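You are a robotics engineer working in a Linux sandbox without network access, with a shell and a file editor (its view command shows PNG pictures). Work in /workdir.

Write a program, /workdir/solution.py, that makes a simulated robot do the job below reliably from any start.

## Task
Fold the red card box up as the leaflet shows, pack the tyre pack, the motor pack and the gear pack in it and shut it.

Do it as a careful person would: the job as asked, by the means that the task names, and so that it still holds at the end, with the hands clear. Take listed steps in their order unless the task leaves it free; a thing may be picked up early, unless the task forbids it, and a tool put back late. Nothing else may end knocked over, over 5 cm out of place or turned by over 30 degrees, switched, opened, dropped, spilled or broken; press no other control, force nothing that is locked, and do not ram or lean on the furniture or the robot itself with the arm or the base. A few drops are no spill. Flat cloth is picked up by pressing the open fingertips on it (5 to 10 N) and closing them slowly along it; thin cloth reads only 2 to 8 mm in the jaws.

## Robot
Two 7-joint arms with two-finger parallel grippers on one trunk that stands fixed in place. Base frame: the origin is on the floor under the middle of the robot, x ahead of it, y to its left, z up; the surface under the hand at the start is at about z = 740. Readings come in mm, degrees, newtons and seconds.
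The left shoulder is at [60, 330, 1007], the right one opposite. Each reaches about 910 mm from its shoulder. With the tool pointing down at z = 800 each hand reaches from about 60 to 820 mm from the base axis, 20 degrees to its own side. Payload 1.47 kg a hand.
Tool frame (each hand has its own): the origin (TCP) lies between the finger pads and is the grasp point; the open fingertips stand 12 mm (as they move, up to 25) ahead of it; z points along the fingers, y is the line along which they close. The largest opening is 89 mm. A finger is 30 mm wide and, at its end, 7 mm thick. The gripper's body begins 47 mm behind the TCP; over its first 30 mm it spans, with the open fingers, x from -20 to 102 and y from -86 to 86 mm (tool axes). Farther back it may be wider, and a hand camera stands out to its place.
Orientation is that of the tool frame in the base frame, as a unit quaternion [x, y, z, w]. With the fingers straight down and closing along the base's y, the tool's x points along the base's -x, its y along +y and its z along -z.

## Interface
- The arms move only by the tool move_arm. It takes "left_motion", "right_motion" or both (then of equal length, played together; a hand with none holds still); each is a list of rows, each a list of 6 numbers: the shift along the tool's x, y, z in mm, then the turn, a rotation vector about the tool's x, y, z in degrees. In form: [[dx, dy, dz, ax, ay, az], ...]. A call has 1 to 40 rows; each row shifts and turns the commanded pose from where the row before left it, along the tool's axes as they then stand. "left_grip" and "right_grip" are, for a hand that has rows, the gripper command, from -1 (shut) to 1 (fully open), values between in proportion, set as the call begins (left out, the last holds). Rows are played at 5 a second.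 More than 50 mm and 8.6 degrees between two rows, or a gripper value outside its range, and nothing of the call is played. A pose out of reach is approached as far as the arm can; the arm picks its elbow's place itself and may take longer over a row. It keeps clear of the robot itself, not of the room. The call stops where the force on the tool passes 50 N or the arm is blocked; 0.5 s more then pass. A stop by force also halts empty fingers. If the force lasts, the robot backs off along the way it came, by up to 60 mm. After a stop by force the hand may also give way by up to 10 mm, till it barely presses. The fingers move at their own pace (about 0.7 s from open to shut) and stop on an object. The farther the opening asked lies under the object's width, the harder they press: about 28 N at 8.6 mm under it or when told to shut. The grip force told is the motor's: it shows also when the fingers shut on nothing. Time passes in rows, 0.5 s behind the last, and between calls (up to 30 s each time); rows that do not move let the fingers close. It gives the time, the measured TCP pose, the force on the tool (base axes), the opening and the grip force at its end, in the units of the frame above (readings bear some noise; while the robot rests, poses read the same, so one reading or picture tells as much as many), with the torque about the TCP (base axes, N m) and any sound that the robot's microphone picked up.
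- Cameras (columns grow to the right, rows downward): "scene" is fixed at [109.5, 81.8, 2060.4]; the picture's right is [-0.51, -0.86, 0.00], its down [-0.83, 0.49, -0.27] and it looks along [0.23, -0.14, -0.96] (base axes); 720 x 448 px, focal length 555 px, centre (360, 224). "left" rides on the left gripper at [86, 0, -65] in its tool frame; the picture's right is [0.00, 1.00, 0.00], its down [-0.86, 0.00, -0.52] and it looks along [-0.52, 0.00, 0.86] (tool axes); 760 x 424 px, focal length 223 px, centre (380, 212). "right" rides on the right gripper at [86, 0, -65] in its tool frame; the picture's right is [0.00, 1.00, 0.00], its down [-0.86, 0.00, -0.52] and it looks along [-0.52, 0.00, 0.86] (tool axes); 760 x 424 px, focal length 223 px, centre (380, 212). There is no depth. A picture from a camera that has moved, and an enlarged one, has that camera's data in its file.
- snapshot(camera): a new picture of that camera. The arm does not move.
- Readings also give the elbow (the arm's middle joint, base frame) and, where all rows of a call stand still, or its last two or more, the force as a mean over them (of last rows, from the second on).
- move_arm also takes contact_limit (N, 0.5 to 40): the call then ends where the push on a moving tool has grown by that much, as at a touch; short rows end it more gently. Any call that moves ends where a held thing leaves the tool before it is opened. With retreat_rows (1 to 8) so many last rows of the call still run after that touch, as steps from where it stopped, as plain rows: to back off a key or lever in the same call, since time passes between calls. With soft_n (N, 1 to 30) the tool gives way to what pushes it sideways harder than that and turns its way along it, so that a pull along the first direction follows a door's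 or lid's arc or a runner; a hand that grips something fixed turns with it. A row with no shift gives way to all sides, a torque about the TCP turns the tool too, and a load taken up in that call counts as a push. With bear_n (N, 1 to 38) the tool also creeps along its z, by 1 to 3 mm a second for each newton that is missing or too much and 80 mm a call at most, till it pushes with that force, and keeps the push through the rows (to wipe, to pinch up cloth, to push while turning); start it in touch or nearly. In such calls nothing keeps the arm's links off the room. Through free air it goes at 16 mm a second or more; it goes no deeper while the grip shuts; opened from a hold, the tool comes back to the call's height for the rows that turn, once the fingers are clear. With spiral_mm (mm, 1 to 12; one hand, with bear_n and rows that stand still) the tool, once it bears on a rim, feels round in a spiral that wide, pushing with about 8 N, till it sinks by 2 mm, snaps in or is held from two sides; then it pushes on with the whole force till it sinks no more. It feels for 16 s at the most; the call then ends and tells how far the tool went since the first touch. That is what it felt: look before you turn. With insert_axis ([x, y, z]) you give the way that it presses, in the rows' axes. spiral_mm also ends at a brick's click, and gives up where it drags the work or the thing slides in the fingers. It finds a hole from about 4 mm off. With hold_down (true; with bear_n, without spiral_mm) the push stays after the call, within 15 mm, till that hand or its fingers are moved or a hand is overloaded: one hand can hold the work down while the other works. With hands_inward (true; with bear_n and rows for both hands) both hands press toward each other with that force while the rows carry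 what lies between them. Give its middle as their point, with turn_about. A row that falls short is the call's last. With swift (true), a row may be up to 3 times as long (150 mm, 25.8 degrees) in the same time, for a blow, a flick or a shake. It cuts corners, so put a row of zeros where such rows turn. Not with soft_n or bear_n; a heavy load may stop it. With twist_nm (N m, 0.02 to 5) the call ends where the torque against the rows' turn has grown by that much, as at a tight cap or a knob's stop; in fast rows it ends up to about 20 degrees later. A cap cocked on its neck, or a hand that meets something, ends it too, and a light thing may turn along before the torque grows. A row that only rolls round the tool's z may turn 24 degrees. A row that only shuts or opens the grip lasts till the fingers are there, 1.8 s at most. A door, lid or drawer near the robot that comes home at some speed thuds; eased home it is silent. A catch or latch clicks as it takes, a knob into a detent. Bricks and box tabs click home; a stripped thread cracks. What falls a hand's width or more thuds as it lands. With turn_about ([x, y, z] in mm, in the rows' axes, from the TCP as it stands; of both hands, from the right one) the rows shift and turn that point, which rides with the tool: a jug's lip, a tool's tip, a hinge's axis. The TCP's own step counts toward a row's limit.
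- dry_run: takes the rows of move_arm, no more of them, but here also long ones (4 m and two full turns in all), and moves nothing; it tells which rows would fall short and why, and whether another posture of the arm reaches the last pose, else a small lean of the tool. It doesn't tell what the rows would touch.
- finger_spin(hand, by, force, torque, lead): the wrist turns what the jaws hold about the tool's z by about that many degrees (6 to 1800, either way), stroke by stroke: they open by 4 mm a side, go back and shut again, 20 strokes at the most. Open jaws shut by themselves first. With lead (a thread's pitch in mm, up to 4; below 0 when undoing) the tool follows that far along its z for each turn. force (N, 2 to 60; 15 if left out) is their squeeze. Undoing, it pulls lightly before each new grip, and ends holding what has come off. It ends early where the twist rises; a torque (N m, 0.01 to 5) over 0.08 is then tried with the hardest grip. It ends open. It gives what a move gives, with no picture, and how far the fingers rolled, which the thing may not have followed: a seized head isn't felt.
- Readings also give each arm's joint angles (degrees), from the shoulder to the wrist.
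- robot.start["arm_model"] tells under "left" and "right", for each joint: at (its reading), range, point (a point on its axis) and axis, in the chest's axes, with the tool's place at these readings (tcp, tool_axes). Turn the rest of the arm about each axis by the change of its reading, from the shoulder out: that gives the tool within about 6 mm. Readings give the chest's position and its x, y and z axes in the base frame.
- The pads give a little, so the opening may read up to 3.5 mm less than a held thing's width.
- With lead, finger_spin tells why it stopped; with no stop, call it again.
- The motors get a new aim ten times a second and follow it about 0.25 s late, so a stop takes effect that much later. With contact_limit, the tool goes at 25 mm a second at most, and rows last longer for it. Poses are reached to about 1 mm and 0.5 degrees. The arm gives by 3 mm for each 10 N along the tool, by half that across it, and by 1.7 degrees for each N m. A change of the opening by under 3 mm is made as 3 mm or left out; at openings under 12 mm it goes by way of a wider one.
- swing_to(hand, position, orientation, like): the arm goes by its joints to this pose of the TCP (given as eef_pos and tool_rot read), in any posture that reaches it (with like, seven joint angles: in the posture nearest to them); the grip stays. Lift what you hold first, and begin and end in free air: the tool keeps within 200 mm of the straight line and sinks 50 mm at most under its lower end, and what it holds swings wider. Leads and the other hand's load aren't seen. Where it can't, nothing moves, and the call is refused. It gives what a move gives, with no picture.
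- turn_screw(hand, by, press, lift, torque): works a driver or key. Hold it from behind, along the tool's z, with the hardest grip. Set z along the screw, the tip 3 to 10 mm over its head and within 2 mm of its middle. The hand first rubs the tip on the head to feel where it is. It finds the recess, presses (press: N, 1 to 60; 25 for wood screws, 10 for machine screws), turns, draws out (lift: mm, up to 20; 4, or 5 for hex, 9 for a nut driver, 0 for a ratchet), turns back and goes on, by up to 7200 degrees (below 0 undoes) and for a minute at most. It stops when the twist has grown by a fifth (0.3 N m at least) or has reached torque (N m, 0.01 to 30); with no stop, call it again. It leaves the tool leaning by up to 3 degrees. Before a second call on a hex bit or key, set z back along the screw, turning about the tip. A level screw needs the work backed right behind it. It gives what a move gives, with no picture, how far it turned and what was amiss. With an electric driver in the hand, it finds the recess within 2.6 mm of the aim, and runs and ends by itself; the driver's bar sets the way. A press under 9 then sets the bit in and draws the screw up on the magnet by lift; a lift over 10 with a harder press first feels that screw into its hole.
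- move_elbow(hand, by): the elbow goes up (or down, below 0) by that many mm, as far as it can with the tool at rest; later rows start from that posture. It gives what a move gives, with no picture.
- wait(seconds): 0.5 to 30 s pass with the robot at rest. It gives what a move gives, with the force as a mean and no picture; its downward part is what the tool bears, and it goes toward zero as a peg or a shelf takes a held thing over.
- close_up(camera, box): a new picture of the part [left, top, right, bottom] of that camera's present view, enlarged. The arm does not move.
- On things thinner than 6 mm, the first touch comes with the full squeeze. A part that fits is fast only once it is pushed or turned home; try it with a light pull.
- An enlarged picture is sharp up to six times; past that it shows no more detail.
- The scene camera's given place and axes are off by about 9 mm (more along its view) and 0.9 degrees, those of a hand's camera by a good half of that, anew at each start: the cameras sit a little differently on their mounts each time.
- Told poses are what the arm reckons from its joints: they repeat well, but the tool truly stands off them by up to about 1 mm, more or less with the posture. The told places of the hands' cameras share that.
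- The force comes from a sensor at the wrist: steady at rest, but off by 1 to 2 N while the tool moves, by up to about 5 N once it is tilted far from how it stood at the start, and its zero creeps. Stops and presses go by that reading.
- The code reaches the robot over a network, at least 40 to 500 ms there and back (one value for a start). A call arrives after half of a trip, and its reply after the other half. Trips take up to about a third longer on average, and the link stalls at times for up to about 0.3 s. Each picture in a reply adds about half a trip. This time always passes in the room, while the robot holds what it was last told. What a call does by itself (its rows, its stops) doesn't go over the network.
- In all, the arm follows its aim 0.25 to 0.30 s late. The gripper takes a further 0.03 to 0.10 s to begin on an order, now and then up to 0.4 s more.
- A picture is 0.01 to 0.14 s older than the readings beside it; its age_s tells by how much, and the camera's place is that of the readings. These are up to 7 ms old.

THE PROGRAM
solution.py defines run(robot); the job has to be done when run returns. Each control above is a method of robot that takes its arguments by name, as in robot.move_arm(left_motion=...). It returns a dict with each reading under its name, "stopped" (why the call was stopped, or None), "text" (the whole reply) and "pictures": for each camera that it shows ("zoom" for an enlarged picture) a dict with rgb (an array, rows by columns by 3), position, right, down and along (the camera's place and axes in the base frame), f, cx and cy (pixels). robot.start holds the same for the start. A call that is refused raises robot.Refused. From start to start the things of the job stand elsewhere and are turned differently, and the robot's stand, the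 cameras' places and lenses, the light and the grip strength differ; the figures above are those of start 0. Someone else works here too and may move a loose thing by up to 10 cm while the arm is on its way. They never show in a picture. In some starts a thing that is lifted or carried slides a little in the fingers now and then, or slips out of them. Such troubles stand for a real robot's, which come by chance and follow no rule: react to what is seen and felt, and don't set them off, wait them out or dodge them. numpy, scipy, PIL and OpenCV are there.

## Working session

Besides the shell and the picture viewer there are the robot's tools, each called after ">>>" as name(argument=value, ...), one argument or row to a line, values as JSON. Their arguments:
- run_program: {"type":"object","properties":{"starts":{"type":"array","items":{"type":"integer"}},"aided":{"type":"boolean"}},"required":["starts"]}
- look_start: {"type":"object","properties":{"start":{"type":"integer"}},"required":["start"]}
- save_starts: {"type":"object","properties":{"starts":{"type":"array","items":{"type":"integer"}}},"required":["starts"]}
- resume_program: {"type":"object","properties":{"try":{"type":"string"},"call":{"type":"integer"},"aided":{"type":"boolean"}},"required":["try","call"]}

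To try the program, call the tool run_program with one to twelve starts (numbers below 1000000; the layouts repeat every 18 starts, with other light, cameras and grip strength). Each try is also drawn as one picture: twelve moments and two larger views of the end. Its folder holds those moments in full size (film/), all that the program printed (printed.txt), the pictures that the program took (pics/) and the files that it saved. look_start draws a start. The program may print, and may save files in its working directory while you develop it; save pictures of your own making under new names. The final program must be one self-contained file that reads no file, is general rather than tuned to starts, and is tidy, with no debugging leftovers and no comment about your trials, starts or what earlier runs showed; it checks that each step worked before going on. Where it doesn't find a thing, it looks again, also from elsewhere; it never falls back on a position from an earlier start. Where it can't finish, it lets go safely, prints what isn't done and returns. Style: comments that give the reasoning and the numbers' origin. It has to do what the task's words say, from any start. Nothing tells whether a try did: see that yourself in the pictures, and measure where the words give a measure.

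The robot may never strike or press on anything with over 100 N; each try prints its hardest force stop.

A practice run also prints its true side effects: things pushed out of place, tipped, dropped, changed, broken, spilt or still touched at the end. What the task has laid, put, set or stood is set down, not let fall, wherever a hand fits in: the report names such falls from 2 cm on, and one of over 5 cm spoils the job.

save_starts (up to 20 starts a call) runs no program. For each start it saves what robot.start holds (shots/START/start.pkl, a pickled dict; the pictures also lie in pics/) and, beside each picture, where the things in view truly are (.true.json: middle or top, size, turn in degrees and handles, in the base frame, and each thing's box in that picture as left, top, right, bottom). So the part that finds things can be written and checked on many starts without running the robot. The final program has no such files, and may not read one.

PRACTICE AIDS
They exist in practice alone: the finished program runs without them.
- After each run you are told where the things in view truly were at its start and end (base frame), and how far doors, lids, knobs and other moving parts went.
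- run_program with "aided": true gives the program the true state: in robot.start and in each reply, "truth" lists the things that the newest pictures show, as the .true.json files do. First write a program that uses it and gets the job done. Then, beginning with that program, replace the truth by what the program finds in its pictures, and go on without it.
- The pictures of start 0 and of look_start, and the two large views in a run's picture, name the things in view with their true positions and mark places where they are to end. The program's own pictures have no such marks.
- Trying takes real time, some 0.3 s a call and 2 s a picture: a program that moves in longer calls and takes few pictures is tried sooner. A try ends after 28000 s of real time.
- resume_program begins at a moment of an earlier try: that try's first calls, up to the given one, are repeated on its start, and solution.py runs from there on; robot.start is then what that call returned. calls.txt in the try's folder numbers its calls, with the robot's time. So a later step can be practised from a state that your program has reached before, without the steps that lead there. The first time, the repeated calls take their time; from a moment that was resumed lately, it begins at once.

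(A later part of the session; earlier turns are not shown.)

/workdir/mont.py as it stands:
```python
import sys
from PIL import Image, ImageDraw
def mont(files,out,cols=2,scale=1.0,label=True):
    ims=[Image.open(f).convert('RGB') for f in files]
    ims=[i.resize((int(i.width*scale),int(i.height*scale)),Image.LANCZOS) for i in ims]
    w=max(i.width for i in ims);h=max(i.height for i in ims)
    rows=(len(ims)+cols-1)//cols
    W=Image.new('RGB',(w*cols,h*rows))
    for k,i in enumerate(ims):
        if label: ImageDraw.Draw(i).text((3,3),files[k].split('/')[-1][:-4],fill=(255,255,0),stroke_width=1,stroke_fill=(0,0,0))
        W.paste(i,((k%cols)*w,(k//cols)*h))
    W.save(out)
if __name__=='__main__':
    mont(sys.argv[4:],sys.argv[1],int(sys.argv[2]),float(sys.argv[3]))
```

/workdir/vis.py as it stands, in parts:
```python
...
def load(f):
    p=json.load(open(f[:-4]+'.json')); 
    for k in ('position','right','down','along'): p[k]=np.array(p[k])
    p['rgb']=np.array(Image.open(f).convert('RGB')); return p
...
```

View /workdir/pics/a.png

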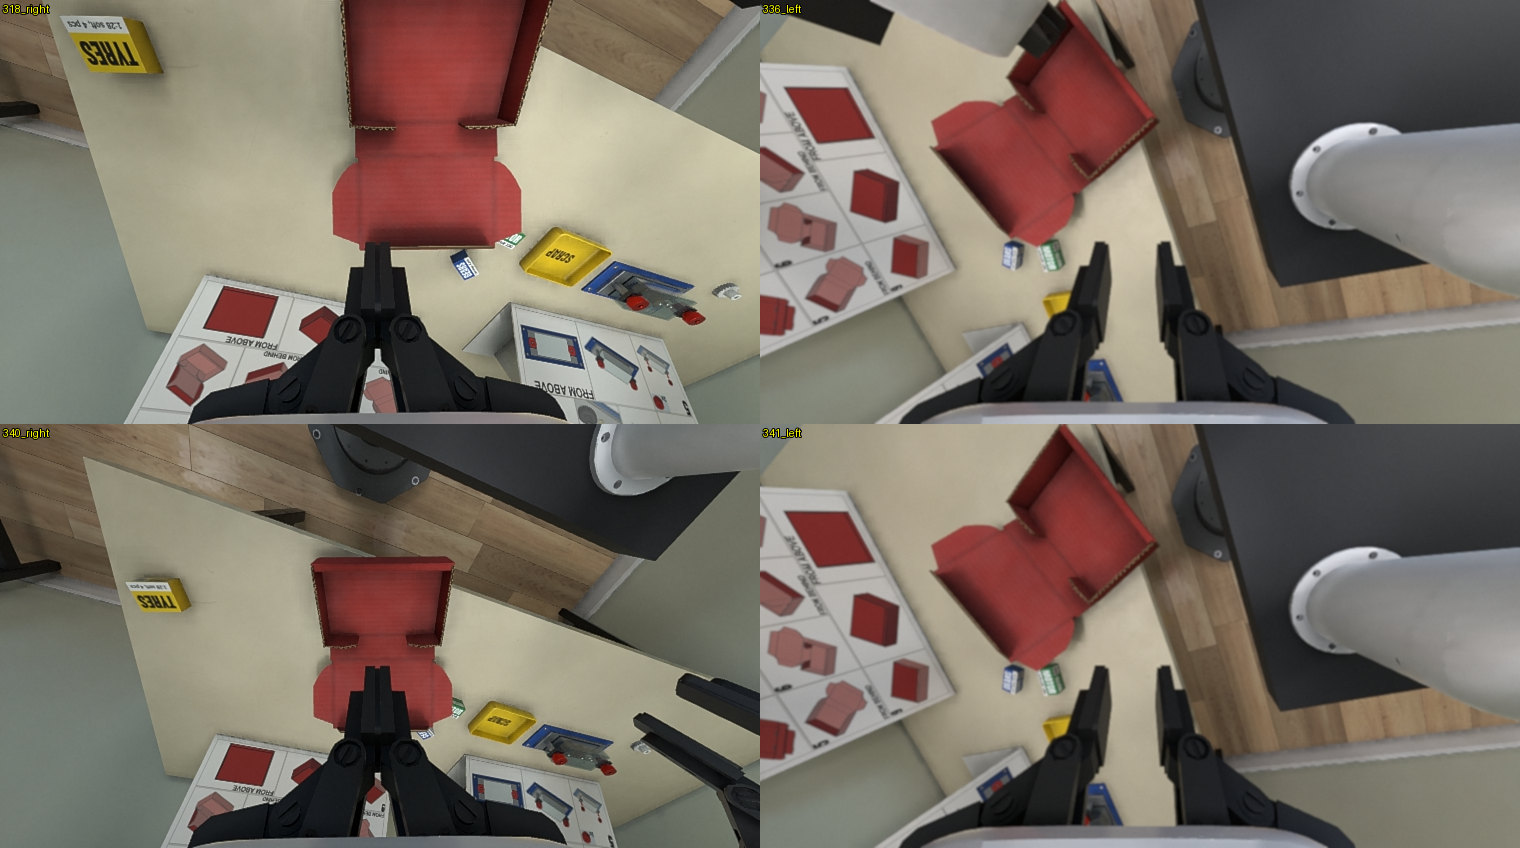

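```bash
cd /workdir; ls; cat dev/lib1.py; echo ------; cat dev/steps.py
```

```text
dev
mont.py
p.sh
pics
runs
shots
solution.py
start0
vis.py
import numpy as np, time, json
from scipy.spatial.transform import Rotation as Rot
np.set_printoptions(precision=1,suppress=True,linewidth=200)
A=lambda *a: np.array(a,float)
def rv(v): return Rot.from_rotvec(np.array(v,float),degrees=True)
def RZ(a): return rv([0,0,a])
sin=lambda a: np.sin(np.radians(a))
cos=lambda a: np.cos(np.radians(a))
DOWN=Rot.from_quat([0,1,0,0])
SIDE={'right':1,'left':-1}
OTHER={'right':'left','left':'right'}
def tipz(gap): return np.sqrt(55**2-(gap/2-9)**2)-29.8
def gcmd(gap): return float(np.clip(gap/88.8*2-1,-1,1))
def rot(q): return rv([-q[5],q[4],0])*RZ(q[3])*DOWN
def unrot(p,R,near):
    z=-R.apply([0,0,1]); a=np.degrees(np.arctan2(np.hypot(z[0],z[1]),z[2]))
    l=z[:2]/max(np.hypot(z[0],z[1]),1e-9)*a
    psi=(rv([l[1],-l[0],0])*R*DOWN.inv()).as_rotvec(degrees=True)[2]
    return np.r_[p,psi+360*np.round((near-psi)/360),l]
def torows(a,poses):
    rows=[]; Ra=rot(a)
    for b in poses:
        Rb=rot(b)
        rows.append([float(x) for x in np.r_[Ra.inv().apply(b[:3]-a[:3]),(Ra.inv()*Rb).as_rotvec(degrees=True)]]); a,Ra=b,Rb
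    return rows
SHORT={'right':'R','left':'L','front':'f','back':'b','side':'S','ear':'E','wall':'W','lid':'Lid','wing':'Wg','inner':'in','top':'top','flap':'Fl'}
class Bot:
    def __init__(s,robot):
        s.r=robot; s.st=robot.start; s.truth={}; s.last={}
        s.note(s.st)
        s.cmd={}
        for h in SIDE:
            s.cmd[h]=A(0,0,0,-SIDE[h]*(s.st[h+'_joint angles'][6]+150),0,0); s.cmd[h]=s.pose(h)
        if 'red card box' in s.truth: s.boxtruth()
    def boxtruth(s):
        t=s.truth['red card box']; s.o=A(t['centre'][0],t['centre'][1],740); s.yaw=t['yaw']; s.B=RZ(t['yaw'])
    def note(s,r):
        if 'left_eef_pos' in r: s.st=r
        for t in r.get('truth',[]) or []: s.truth[t['name'].replace('red card box ','')]=t
        return r
    def pose(s,h): return unrot(s.st[h+'_eef_pos'],Rot.from_quat(s.st[h+'_tool_rot']),s.cmd[h][3])
    def F(s,h): return s.B.inv().apply(s.st[h+'_ft_force'])*[SIDE[h],1,1]
    def at(s,h,p,psi=0,lean=(0,0),off=None):
        "pose (right-hand wording, mirrored for the left) that puts tool point off at box point p"
        m=SIDE[h]; off=A(0,0,tipz(0)) if off is None else A(*off)*[1,m,1]
        l=s.B.apply([lean[0]*m,lean[1],0])
        q=A(0,0,0,s.yaw+90-m*psi,l[0],l[1])
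        q[:3]=s.o+s.B.apply(A(*p)*[m,1,1])-rot(q).apply(off)
        return q
    def inbox(s,h,off=None):
        m=SIDE[h]; off=A(0,0,tipz(s.st[h+'_finger_gap'])) if off is None else A(*off)*[1,m,1]
        q=s.pose(h); return s.B.inv().apply(q[:3]+rot(q).apply(off)-s.o)*[m,1,1]
    def path(s,h,way,step,ang):
        if isinstance(way,np.ndarray): way=[way]
        c=s.cmd[h]; poses=[]
        for b in way:
            d=b-c; n=int(max(1,np.ceil(np.linalg.norm(d[:3])/step-1e-6),np.ceil((abs(d[3])+np.hypot(d[4],d[5]))/ang-1e-6)))
            poses+=[c+d*k/n for k in range(1,n+1)]; c=b
        return poses
    def go(s,h,way,step=40,ang=8.3,grip=None,still=0,**kw):
        return s.go2({h:way},step,ang,{h:grip},still,**kw)
    def go2(s,ways,step=40,ang=8.3,grips={},still=0,**kw):
        P={h:s.path(h,w,step,ang) for h,w in ways.items()}
        n=max(len(p) for p in P.values())+still
        for h in P: P[h]+=[P[h][-1]]*(n-len(P[h]))
        for i in range(0,n,40):
            k={}; c0=dict(s.cmd)
            for h in P:
                k[h+'_motion']=torows(s.cmd[h],P[h][i:i+40]); s.cmd[h]=P[h][i:i+40][-1]
                if grips.get(h) is not None: k[h+'_grip']=gcmd(grips[h])
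            r=s.note(s.r.move_arm(**k,**kw))
            tail=[t[:150] for t in r['text'].split('chest axes')[-1].split('\n')[1:] if not t.startswith('stops so far')]
            if tail and 'changed by as much' not in tail[0] and 'left the tool' not in tail[0]: print('  !!',tail)
            if r['stopped']:
                for h in P:
                    m=s.pose(h)[:3]; pts=[c0[h]]+P[h][i:i+40]; best=None
                    for a,b_ in zip(pts[:-1],pts[1:]):
                        d=b_-a; t=np.clip((m-a[:3])@d[:3]/max(d[:3]@d[:3],1e-9),0,1); e=np.linalg.norm(a[:3]+t*d[:3]-m)
                        if best is None or e<best[0]: best=(e,a+t*d)
                    s.cmd[h]=best[1] if best[0]<3 else s.pose(h)
                if 'left the tool' in r['stopped']:
                    for h in P: s.cmd[h]=s.pose(h)
                    k=i+int(r['text'].split('stopped in row ')[1].split()[0])-1
                    return s.go2({h:P[h][k:] for h in P},step*2,ang,grips,0,**kw)
                break
        for h in P:
            e=np.linalg.norm(s.cmd[h][:3]-s.pose(h)[:3])
            if e>12: print('  !! off',h,round(e),s.st[h+'_joint angles'])
        return r
    def moved(s,h,d): return s.cmd[h]+np.r_[s.B.apply(A(*d)*[SIDE[h],1,1]),0,0,0]
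    def shift(s,h,d,**kw): return s.go(h,s.moved(h,d),**kw)
    def hold(s,h,n=20,rows=6):
        ax=rot(s.cmd[h]).inv().apply([0,0,-1])
        r=s.note(s.r.move_arm(**{h+'_motion':[[0]*6]*rows},bear_n=n,hold_down=True,insert_axis=[float(x) for x in ax]))
        s.cmd[h]=s.pose(h)
        for k in range(2):
            f=np.array(s.st[h+'_ft_force'])*[1,1,0]
            if np.linalg.norm(f)<2.5: break
            print('   lateral',s.F(h))
            d=rot(s.cmd[h]).inv().apply(f/1.7)
            r=s.note(s.r.move_arm(**{h+'_motion':[[float(x) for x in d]+[0,0,0]]+[[0]*6]*4},bear_n=n,hold_down=True,insert_axis=[float(x) for x in ax]))
        s.cmd[h]=s.pose(h)
    def sync(s,h):
        s.note(s.r.move_arm(**{h+'_motion':[[0]*6]*2})); s.cmd[h]=s.pose(h)
    def wait(s,t): s.note(s.r.wait(seconds=t))
    def ang(s):
        t=s.truth['red card box']
        return ' '.join('%s=%.0f'%(''.join(SHORT[w] for w in k.split()),t['now']) for k,t in sorted(s.truth.items()) if 'now' in t and abs(t['now']-s.last.get(k,0))>1.5 and not s.last.update({k:t['now']}))+' box %.0f %.0f %.0f %s'%(*t['centre'][:2],t['yaw'],t['tilt'] or '')
    def show(s,h,tag='',off=None,j=False):
        print(tag,h[0],'t%.0f'%s.st['time'],s.inbox(h,off),'F',s.F(h),'g',s.st[h+'_finger_gap'],'STOP' if s.st['stopped'] else '',s.ang() if s.truth else '',np.round(s.st[h+'_joint angles']).astype(int) if j else '')
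    def snap(s,c='scene'): return s.note(s.r.snapshot(camera=c))
    def zoom(s,c='scene',p=(0,40,20),half=170):
        q=s.r.start['pictures']['scene'] if c=='scene' and 'pictures' in s.r.start and 'scene' in s.r.start['pictures'] else s.r.snapshot(camera=c)['pictures'][c]
        d=s.o+s.B.apply(p)-q['position']; z=d@q['along']; u,v=q['cx']+q['f']*(d@q['right'])/z,q['cy']+q['f']*(d@q['down'])/z; w=q['f']*half/z
        H,W=q['rgb'].shape[:2]
        return s.note(s.r.close_up(camera=c,box=[int(max(0,u-w*1.6)),int(max(0,v-w)),int(min(W,u+w*1.6)),int(min(H,v+w))]))
------
def drag(b,h,to,yaw,n=8):
    b.boxtruth()
    b.go(h,[b.at(h,(0,20,60),90,off=(0,0,tipz(88))),b.at(h,(0,20,8),90,off=(0,0,tipz(88)))],grip=88.8,still=1)
    b.hold(h,n); b.show(h,'press')
    z=b.cmd[h][2]
    b.o=A(to[0],to[1],740); b.yaw=yaw; b.B=RZ(yaw)
    q=b.at(h,(0,20,10),90,off=(0,0,tipz(88))); q[2]=z
    b.go(h,q,step=8,ang=2,still=1,bear_n=n); b.show(h,'dragged')
    b.cmd[h]=b.pose(h)
    b.shift(h,(0,0,60)); b.sync(h); b.boxtruth()
def park(b,h): return b.at(h,(230,-60,200),20)
def take_hold(b,h,p,lean,n=25,psi=0):
    b.go(h,[b.at(h,(p[0],p[1],110),psi,lean),b.at(h,(p[0],p[1],12),psi,lean)],grip=0,still=1)
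    b.hold(h,n); b.show(h,'hold',j=True); b.boxtruth()
def let_go(b,h):
    b.shift(h,(0,0,110)); b.sync(h); b.go(h,park(b,h))
def side(b,h):
    G=70; E=(0,-G/2,tipz(G)); pre=8; L=41
    at=lambda x,z,l: b.at(h,(x,0,z),0,(l,0),E)
    b.go(h,[at(133,70,4),at(133,5,4)],grip=G,still=1)
    b.shift(h,(0,0,-15),step=2,contact_limit=2); b.show(h,'table',E,j=True)
    z0=b.inbox(h,E)[2]-.6
    for k in range(4):
        b.go(h,[at(133,z0,4),at(127.5-pre,z0,4)],step=5,still=1); b.show(h,'pre',E)
        b.go(h,[at(86.5+(L-pre)*cos(a),z0+(L-pre*.5)*sin(a),4) for a in range(6,44,6)],step=8); b.show(h,'arc',E)
        if b.F(h)[0]>3: break
        b.go(h,[at(135,30,4),at(133,5,4)],step=12)
    P=lambda a,r=29: at(86.5+r*cos(a)+2*sin(a),1.5+r*sin(a)-2*cos(a),35)
    b.go(h,[at(136,30,20),at(138,4,35),at(118,4,35)],step=12); b.show(h,'under',E)
    b.go(h,[P(a,31) for a in range(20,111,10)]+[P(80),at(135,45,25),at(165,55,20)],step=12); b.boxtruth()
    C=(0,5,tipz(0))
    S=lambda a,r=34: b.at(h,(86.5+r*cos(a)+1.5*sin(a),0,1.5+r*sin(a)-1.5*cos(a)),0,(15,0),C)
    b.go(h,b.cmd[h],grip=0,still=1)
    b.go(h,[S(40,48),S(50,40)]+[S(a) for a in list(range(60,141,10))+[145,150,154,157]],step=10,still=1); b.show(h,'over',C)
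    b.wait(10); b.show(h,'held',C)
    b.go(h,[S(a,36) for a in range(130,69,-20)]+[b.at(h,(115,0,90),0,(10,0))]); b.show(h,'free',C)
def ear(b,h,front,end=145,tilt=1,a0=-22):
    m=-1 if front else 1
    def P(a,r=33,z=24,up=0):
        v=rv([0,tilt,0]).apply([-r*sin(a),m*(58.3+r*cos(a)),z])+[86.5,0,1.5+up]
        return b.at(h,v,a if front else 180-a,(tilt,0))
    b.go(h,[P(a0,up=50),P(a0)],grip=36,still=1)
    b.go(h,P(a0),grip=0,still=2); b.show(h,'grip',j=True)
    b.go(h,[P(x) for x in np.linspace(a0,end,22)[1:]],still=1); b.show(h,'ear',j=True)
    b.wait(10)
    b.go(h,[P(a) for a in np.linspace(end,85,9)[1:]]);
    b.go(h,P(85),grip=25,still=2)
    b.go(h,P(85,up=60)); b.show(h,'free',j=True)
def front_up(b,h):
    G=70; E=(0,-G/2,tipz(G)); pre=5; L=86; Y=-61.7
    at=lambda y,z,l: b.at(h,(0,y,z),90,(0,-l),E)
    b.go(h,[at(-155,90,3),at(-155,5,3)],grip=G,still=1)
    b.shift(h,(0,0,-15),step=2,contact_limit=2); b.show(h,'table',E,j=True)
    z0=b.inbox(h,E)[2]-.6
    for k in range(4):
        b.go(h,[at(-155,z0,4),at(Y-L+pre,z0,4)],step=5,still=1); b.show(h,'pre',E)
        b.go(h,[at(Y-(L-pre)*cos(a),z0+(L-pre*.5)*sin(a),4+a*.4) for a in range(3,37,3)],step=8); b.show(h,'arc',E)
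        if b.F(h)[1]<-2: break
        b.go(h,[at(-157,50,4),at(-155,5,4)],step=12)
    P=lambda a,r=72: at(Y-r*cos(a)-2*sin(a),1.5+r*sin(a)-2*cos(a),35)
    b.go(h,[at(-150,55,20),at(-160,30,35),at(-158,4,35),at(-136,4,35)],step=12); b.show(h,'under',E)
    for e in (40,70,95):
        b.go(h,[P(a) for a in range(e-30,e+1,5)],step=10,still=1); b.show(h,'raise',E,j=True)
    b.wait(10)
    b.go(h,[P(a) for a in range(80,39,-10)]+[at(-150,60,35)],step=20); b.show(h,'free',E)
def roll(b,h):
    def K(y,z,g,l): return b.at(h,(0,y,z),90,(0,-l),(0,g/2,tipz(g)))
    def Fi(y,z,g,l): return b.at(h,(0,y,z),90,(0,-l),(0,-g/2,tipz(g)))
    g=46; E=lambda: (0,b.st[h+'_finger_gap']/2,tipz(g))
    b.go(h,[K(-160,70,g,47),K(-135,55,g,47)],grip=g,still=1); b.show(h,'start',E(),j=True)
    for y,z in ((-110,62),(-90,70),(-68,73),(-52,70),(-40,62),(-32,49)):
        b.go(h,K(y,z,g,47),step=6,still=1); b.show(h,'push',E())
    b.snap(h)
    for g,l in ((41,40),(35,33),(29,27),(23,20),(17,13),(13,6),(8,0)):
        b.go(h,Fi(-62,15,g,l),step=6,ang=3,grip=g,still=2); b.show(h,'pinch',E())

    b.go(h,Fi(-63,15,8,0),grip=0,still=3); b.show(h,'pinch',E())
    b.go(h,Fi(-63,15,8,0),grip=40,still=3); b.show(h,'open',E())
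    b.shift(h,(0,0,80)); b.show(h,'free')
def tip(b,h,front,ang=45,y=0,pre=20,wait=1):
    "grip side wall, tip the box over the front/back crease"
    m=-1 if front else 1
    def P(a,up=0,out=0):
        R0=rv([m*pre,0,0])
        p=A(0,y,14)+[86.5,0,1.5]+R0.apply([0,0,out])
        piv=A(0,m*61.6,1.5); Rt=rv([-m*a,0,0])
        return Rt.apply(p-piv)+piv+[0,0,up],Rt*R0
    def Q(a,up=0,out=0):
        p,R=P(a,up,out); M=np.diag([SIDE[h],1,1.]); 
        Rw=b.B*Rot.from_matrix(M@R.as_matrix()@M)*b.B.inv()*RZ(b.yaw+90)*DOWN
        return unrot(b.o+b.B.apply(M@p)-Rw.apply([0,0,tipz(0)]),Rw,b.yaw+90)
    b.go(h,[Q(0,out=70),Q(0)],grip=30,still=1); b.show(h,'straddle',j=True)
    b.go(h,Q(0),grip=0,still=3); b.show(h,'grip')
    for e in range(15,ang+1,15):
        b.go(h,[Q(a,up=min(2,a/10)) for a in np.linspace(e-15,e,4)[1:]],still=1); b.show(h,'tip%d'%e)
    b.wait(wait)
    b.go(h,[Q(a,up=min(2,a/10)) for a in np.linspace(ang,0,8)[1:]],still=1); b.show(h,'back')
    b.go(h,Q(0),grip=25,still=2)
    b.go(h,Q(0,out=70)); b.show(h,'free',j=True); b.boxtruth()
def raise_front(b,h):
    G=70; E=(0,-G/2,tipz(G)); Y=-61.7
    at=lambda y,z,l: b.at(h,(0,y,z),90,(0,-l),E)
    P=lambda a,r=72: at(Y-r*cos(a)-2*sin(a),1.5+r*sin(a)-2*cos(a),35)
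    b.go(h,[at(-165,90,35),at(-160,6,35),at(-136,6,35)],grip=G); b.show(h,'under',E)
    for e in (40,70,95):
        b.go(h,[P(a) for a in range(e-30,e+1,5)],step=10,still=1); b.show(h,'raise',E,j=True)
    b.wait(10)
    b.go(h,[P(a) for a in range(80,39,-10)]+[at(-150,60,35)],step=20); b.show(h,'free',E)
def wallgrip(b,h,a,up=0,out=0,dy=0,pre=-35,y=10,z=20):
    "hand pose for a grip on the side wall, box tipped by a about the back crease"
    R0=rv([-pre,0,0]); p=A(86.5,y,z)+R0.apply([0,0,out]); piv=A(0,61.6,1.5); Rt=rv([-a,0,0])
    p=Rt.apply(p-piv)+piv+[0,dy,up]; R=Rt*R0; M=np.diag([SIDE[h],1,1.])
    Rw=b.B*Rot.from_matrix(M@R.as_matrix()@M)*b.B.inv()*RZ(b.yaw+90)*DOWN
    return unrot(b.o+b.B.apply(M@p)-Rw.apply([0,0,tipz(0)]),Rw,b.yaw+90)
def onto_lid(b,h,dy=0):
    Q=lambda *a,**k: wallgrip(b,h,*a,**k)
    b.go(h,[Q(0,out=90),Q(0)],grip=30,still=1); b.show(h,'straddle',j=True)
    b.go(h,Q(0),grip=0,still=2); b.show(h,'grip')
    b.go(h,[Q(a,up=1,dy=dy*a/40) for a in range(5,41,5)],step=15,still=1); b.show(h,'tip',j=True)
    for e in (70,80,88):
        b.go(h,Q(e,up=1,dy=dy),ang=6,still=1); b.show(h,'tip',j=True)
    b.wait(10); b.snap(OTHER[h])
    b.go(h,[Q(a,up=1,dy=dy) for a in range(80,47,-8)],still=1); b.show(h,'back')
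    b.go(h,Q(48,dy=dy),grip=25,still=2); b.show(h,'open')
    b.go(h,Q(48,out=70,dy=dy)); b.show(h,'free',j=True)
    b.o=b.o+b.B.apply([0,dy,0])
def lidtruth(b):
    t=b.truth['red card box']; b.yaw=t['yaw']; b.B=RZ(b.yaw); b.o=A(*t['centre'][:2],740)+b.B.apply([0,61.6*(cos(t['tilt'])-1),0])
def fold(b,h,hinge,u,L,end,psi,sg,pres=(11,13,13,15),r2=None,G=34,l1=10,l2=10):
    hinge=A(*hinge,0); u=A(*u,0); Z=A(0,0,1)
    E=(0,-sg*G/2,tipz(G)); C=(0,sg*5,tipz(0)); r2=r2 or L-7
    at=lambda x,z,l=l1,o=E: b.at(h,hinge+x*u+z*Z,psi,l*u[:2],o)
    b.go(h,[at(L+6,90),at(L+6,6)],grip=G,still=1)
    b.shift(h,(0,0,-15),step=2,contact_limit=2); b.show(h,'table',E,j=True)
    z0=b.inbox(h,E)[2]-.5; f0=b.F(h)
    for N in pres:
        x,z=L-N/1.6,z0-.7
        b.go(h,at(L+6,z0),step=5)
        for k in range(4):
            b.go(h,at(x,z),step=5,still=2); f=b.F(h)-f0; b.show(h,'pre',E)
            if f@u>N-1: break
            x-=min(6,(N-f@u)/1.4); z+=np.clip((f[2]-2.5)/5,-1,.5)
        p=b.inbox(h,E)-hinge; R=p@u; dx=x-R
        b.go(h,[at(R*cos(a)+dx*min(1,(75-a)/35),z+R*sin(a)*.97) for a in range(7,57,7)]+[at(0,L*.72),at(-L*.2,L*.7)],step=8); b.show(h,'arc',E)
        if b.F(h)@u>1.5: break
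        b.go(h,[at(0,L+10),at(L+8,L),at(L+6,5)],step=12)
    b.go(h,[at(0,L*.75),at(L*.5,L+12),at(L+G/2+10,L+12)],step=12); b.show(h,'up',E)
    S=lambda a,r=r2: at(r*cos(a)+1.5*sin(a),1.5+r*sin(a)-1.5*cos(a),l2,C)
    b.go(h,b.cmd[h],grip=0,still=1)
    b.go(h,[S(40,L+7),S(50,L)]+[S(a) for a in list(range(60,end-9,10))+[end-5,end]],step=10,still=1); b.show(h,'over',C,j=True)
    b.wait(10); b.show(h,'held',C)
    b.go(h,[S(a,r2+2) for a in range(end-20,69,-20)]+[at(30,90,10,C)]); b.show(h,'free',C)
def lidpt(bw,la,s,off=1.5):
    "point on the lid's outer face, s from its hinge"
    p=bw+la
    return A(0,61.6+41.2*cos(bw)+s*cos(p)+off*sin(p),1.5+41.2*sin(bw)+s*sin(p)-off*cos(p))
def close(b,h,bw0):
    g=OTHER[h]
    W=lambda out: b.at(g,A(45,-58.4,28)+out*A(sin(40),0,cos(40)),90,(40,0))
    b.go(g,[W(70),W(0)],grip=30,still=1); b.go(g,W(0),grip=0,still=2); b.show(g,'grip',j=True)
    T=(15,0,tipz(0)); s=98
    P=lambda bw,la,l,dx=0: b.at(h,lidpt(bw,la,s)+[0,dx,0],0,(0,l),T)
    b.go(h,[b.at(h,lidpt(bw0,0,s)+[0,35,75],0,(0,0),T),P(bw0,0,0,35)],grip=0); b.show(h,'behind',T,j=True)
    b.go(h,[P(a,0,0) for a in np.linspace(bw0,80,8)],step=12,still=1); b.show(h,'wall',T)
    for la in (20,40,60):
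        b.go(h,[P(80+a/10,a,0) for a in np.linspace(la-20,la,4)[1:]],step=12,still=1); b.show(h,'lid',T)
    b.go(g,W(0),grip=25,still=2); b.go(g,W(90)); b.show(g,'left')
    for bw,la in ((86,70),(87,76),(87,82),(88,86),(89,89),(90,90),(90,91)):
        b.go(h,P(bw,la,0),step=6,still=2); b.show(h,'lid',T)
    b.snap(g); b.wait(10)
    b.shift(h,(0,0,5),still=2); b.show(h,'off',T)
    b.shift(h,(0,0,100),step=10); b.show(h,'off',T); b.snap(h)
def lid_hold(b,h,p,lean,n=35,psi=0):
    r=p[1]-61.6
    b.go(h,b.at(h,(p[0],61.6+r*cos(60),160),psi,lean),grip=0)
    b.go(h,[b.at(h,(p[0],61.6+r*cos(a),12+r*sin(a)),psi,lean) for a in range(60,-1,-10)],still=1)
    b.hold(h,n); b.show(h,'hold',j=True); lidtruth(b)
def lift_off(b,h):
    b.sync(h); b.shift(h,(0,0,130)); b.sync(h)
def onto_floor(b,h,a0,dy):
    Q=lambda *a,**k: wallgrip(b,h,*a,**k)
    b.go(h,[Q(a0,out=90),Q(a0)],grip=30,still=1); b.show(h,'straddle',j=True)
    b.go(h,Q(a0),grip=0,still=2); b.show(h,'grip')
    b.go(h,[Q(a0*(1-t),up=1*(t<1),dy=dy*t) for t in np.linspace(0,1,9)[1:]],step=15,still=1); b.show(h,'down',j=True)
    b.go(h,b.cmd[h],grip=25,still=2); b.go(h,Q(0,out=90,dy=dy)); b.show(h,'free'); b.boxtruth()
```

```bash
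cd /workdir; cat dev/e4.py; echo -----; cat dev/e5.py; echo -----; cat dev/e6.py; echo; cat p.sh; cat vis.py; ls runs; nproc; free -g
```

```text
def run(robot):
    b=Bot(robot)
    take_hold(b,'left',(30,0),(25,0)); side(b,'right')
    let_go(b,'left')
    take_hold(b,'right',(30,0),(25,0)); side(b,'left')
    b.sync('right'); b.shift('right',(0,0,110)); b.sync('right')
    take_hold(b,'right',(30,20),(15,25),psi=180)
    ear(b,'left',True); b.go('left',park(b,'left'))
    let_go(b,'right')
    take_hold(b,'left',(30,20),(15,25),psi=180)
    ear(b,'right',True); b.go('right',park(b,'right'))
    b.sync('left'); b.shift('left',(0,0,110)); b.sync('left')
    tip(b,'left',True)
    take_hold(b,'left',(30,20),(15,25),psi=180)
    raise_front(b,'right')
    roll(b,'right')
    b.snap('right'); b.snap('left')
-----
def run(robot):
    b=Bot(robot); h='right'
    G=70; E=(0,-G/2,tipz(G))
    at=lambda x,z,l: b.at(h,(x,0,z),0,(l,0),E)
    P=lambda a,r=29: at(86.5+r*cos(a)+2*sin(a),1.5+r*sin(a)-2*cos(a),35)
    b.go(h,[P(a,31) for a in range(20,111,10)]+[P(80),at(135,45,25)],step=12); b.show(h,'up',E)
    C=(0,5,tipz(0))
    S=lambda a,r=34: b.at(h,(86.5+r*cos(a)+1.5*sin(a),0,1.5+r*sin(a)-1.5*cos(a)),0,(15,0),C)
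    b.go(h,[at(165,55,20)]); b.go(h,at(165,55,20),grip=0,still=2)
    b.go(h,[S(40,48),S(50,40)]+[S(a) for a in range(60,131,10)],step=10,still=1); b.show(h,'130',C)
    for a in (140,145,150,153,156,159,162):
        b.go(h,S(a),still=2); b.show(h,'a%d'%a,C)
        if np.linalg.norm(b.F(h))>35 or b.truth['right side']['now']>150: break
    b.snap('left')
    b.wait(10); b.show(h,'w',C); b.go(h,[S(a,36) for a in range(130,69,-20)]); b.show(h,'free',C)
-----
def run(robot):
    b=Bot(robot); lidtruth(b)
    lift_off(b,'right'); lid_hold(b,'right',(30,165),(25,0)); fold(b,'left',(82.3,171),(1,0),33,165,0,1)
    b.go('left',b.at('left',(200,160,150))); lift_off(b,'right'); b.go('right',b.at('right',(200,160,150))); lidtruth(b)
    lid_hold(b,'left',(30,165),(25,0)); fold(b,'right',(82.3,171),(1,0),33,165,0,1)
    lift_off(b,'left'); b.go('left',park(b,'left')); lidtruth(b); b.snap('left')
    if b.truth['red card box']['tilt']>5: onto_floor(b,'right',b.truth['red card box']['tilt'],30)
    b.go('right',b.at('right',(60,100,200))); b.snap('right'); b.boxtruth()
    close(b,'right',b.truth['back wall']['now'])
    b.snap('left')

#!/bin/bash
# head of the newest run's printed text that the tool reply cuts off
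d=$(ls -d /workdir/runs/* | tail -1); n=$(stat -c %s $d/printed.txt); head -c $(( n>2900 ? n-2900 : 0 )) $d/printed.txt | cut -c1-220; echo
cd $d/pics; f=$(ls *.png | grep -v '^000' | tail -${1:-4}); [ -n "$f" ] && python3 /workdir/mont.py /workdir/pics/a.png ${3:-2} ${2:-0.8} $f
import numpy as np, cv2, json
from PIL import Image
def load(f):
    p=json.load(open(f[:-4]+'.json')); 
    for k in ('position','right','down','along'): p[k]=np.array(p[k])
    p['rgb']=np.array(Image.open(f).convert('RGB')); return p
def proj(p,X):
    d=np.asarray(X,float)-p['position']; z=d@p['along']
    return np.stack([p['cx']+p['f']*(d@p['right'])/z,p['cy']+p['f']*(d@p['down'])/z],-1),z
def ortho(p,o,yaw,xr,yr,s,z):
    xs=np.arange(xr[0],xr[1],1/s); ys=np.arange(yr[1],yr[0],-1/s)
    U,V=np.meshgrid(xs,ys); c,sn=np.cos(np.radians(yaw)),np.sin(np.radians(yaw))
    X=np.stack([o[0]+c*U-sn*V,o[1]+sn*U+c*V,np.full_like(U,z)],-1)
    uv,zz=proj(p,X)
    return cv2.remap(p['rgb'],(uv[...,0]-.5).astype('f4'),(uv[...,1]-.5).astype('f4'),cv2.INTER_CUBIC)
002_start0
003_start0
004_start0
005_start5
006_start5
007_start5
008_start5
009_start5
010_start5
011_start5
012_start5
013_start5
014_start5
015_start5
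016_start5
017_start5
018_start5
019_start5
020_start5
021_start5
022_start5
023_start5
024_start5
2
               total        used        free      shared  buff/cache   available
Mem:               3           0           3           0           0           3
Swap:              0           0           0
```

```bash
cd /workdir; ls pics | tail -50; ls runs/024_start5 runs/023_start5; python3 - <<'E'
import pickle
s=pickle.load(open('shots/5/start.pkl','rb'))
print(s.keys())
print(s['arm_model'])
print(s['text'])
E
```

```text
a.png
b.png
m0.png
m1.png
runs/023_start5:
calls.txt
film
film.png
pics
printed.txt
solution.py

runs/024_start5:
calls.txt
film
film.png
pics
printed.txt
solution.py
dict_keys(['stopped', 'text', 'time', 'left_eef_pos', 'left_tool_rot', 'left_ft_force', 'left_wrist_torque', 'left_finger_gap', 'left_gripper_force', 'left_joint angles', 'left_elbow', 'right_eef_pos', 'right_tool_rot', 'right_ft_force', 'right_wrist_torque', 'right_finger_gap', 'right_gripper_force', 'right_joint angles', 'right_elbow', 'chest position', 'chest axes', 'pictures', 'arm_model'])
{'left': {'at': [-68.27, -24.12, 47.31, 114.51, 17.65, 82.66, 154.12], 'range': [[-175.0, 175.0], [-116.0, 118.0], [-175.0, 175.0], [-3.0, 181.0], [-175.0, 175.0], [-95.0, 178.0], [-175.0, 175.0]], 'point': [[60.0, 330.0, 0.0], [60.0, 330.0, 0.0], [15.7, 218.8, 267.4], [63.6, 234.7, 282.0], [387.9, 365.9, 311.9], [387.9, 365.9, 311.9], [456.4, 399.1, 215.0]], 'axis': [[0.0, 0.0, -1.0], [-0.929, 0.3702, 0.0], [0.1513, 0.3796, -0.9127], [-0.3815, 0.8742, 0.3003], [-0.8925, -0.4329, 0.1265], [-0.4365, 0.8997, -0.0004], [-0.0013, -0.0002, 1.0]], 'slides': [False, False, False, False, False, False, False], 'tcp': [456.6, 399.1, 65.2], 'tool_axes': [[-1.0, 0.0, -0.0013], [0.0, 1.0, 0.0002], [0.0013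, 0.0002, -1.0]]}, 'right': {'at': [28.53, 0.65, 5.39, 110.05, -0.1, 69.29, -146.1], 'range': [[-175.0, 175.0], [-116.0, 118.0], [-175.0, 175.0], [-3.0, 181.0], [-175.0, 175.0], [-95.0, 178.0], [-175.0, 175.0]], 'point': [[60.0, -330.0, 0.0], [60.0, -330.0, 0.0], [62.9, -328.4, 293.0], [106.5, -299.1, 292.4], [395.1, -105.0, 243.8], [395.1, -105.0, 243.8], [458.1, -62.6, 146.8]], 'axis': [[0.0, 0.0, 1.0], [-0.4776, 0.8786, 0.0], [0.01, 0.0055, 0.9999], [-0.558, 0.8298, 0.0011], [0.776, 0.5223, -0.3535], [-0.5585, 0.8295, -0.0005], [0.0004, -0.0004, -1.0]], 'slides': [False, False, False, False, False, False, False], 'tcp': [458.2, -62.6, -3.0], 'tool_axes': [[-1.0, -0.001, -0.0004], [-0.001, 1.0, -0.0004], [0.0004, -0.0004, -1.0]]}}
time: 0.0
left_eef_pos: [456.4, 399.4, 1072.0]
left_tool_rot: [0.0, 1.0, 0.0, 0.001]
left_ft_force: [0.0, 0.0, 0.0]
left_wrist_torque: [0.0, 0.0, 0.0]
left_finger_gap: 88.8
left_gripper_force: 0.0
left_joint angles: [-68.3, -24.1, 47.3, 114.5, 17.6, 82.7, 154.1]
left_elbow: [63.1, 235.0, 1288.9]
right_eef_pos: [458.2, -62.4, 1004.0]
right_tool_rot: [-0.001, 1.0, 0.0, 0.0]
right_ft_force: [0.0, 0.0, 0.0]
right_wrist_torque: [0.0, 0.0, 0.0]
right_finger_gap: 88.8
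right_gripper_force: 0.2
right_joint angles: [28.5, 0.7, 5.4, 110.1, -0.1, 69.3, -146.1]
right_elbow: [106.9, -298.9, 1298.9]
chest position: [0.1, -0.2, 1006.9]
chest axes: [[1.0, 0.0004, 0.0], [-0.0004, 1.0, 0.0], [0.0, 0.0, 1.0]]
```

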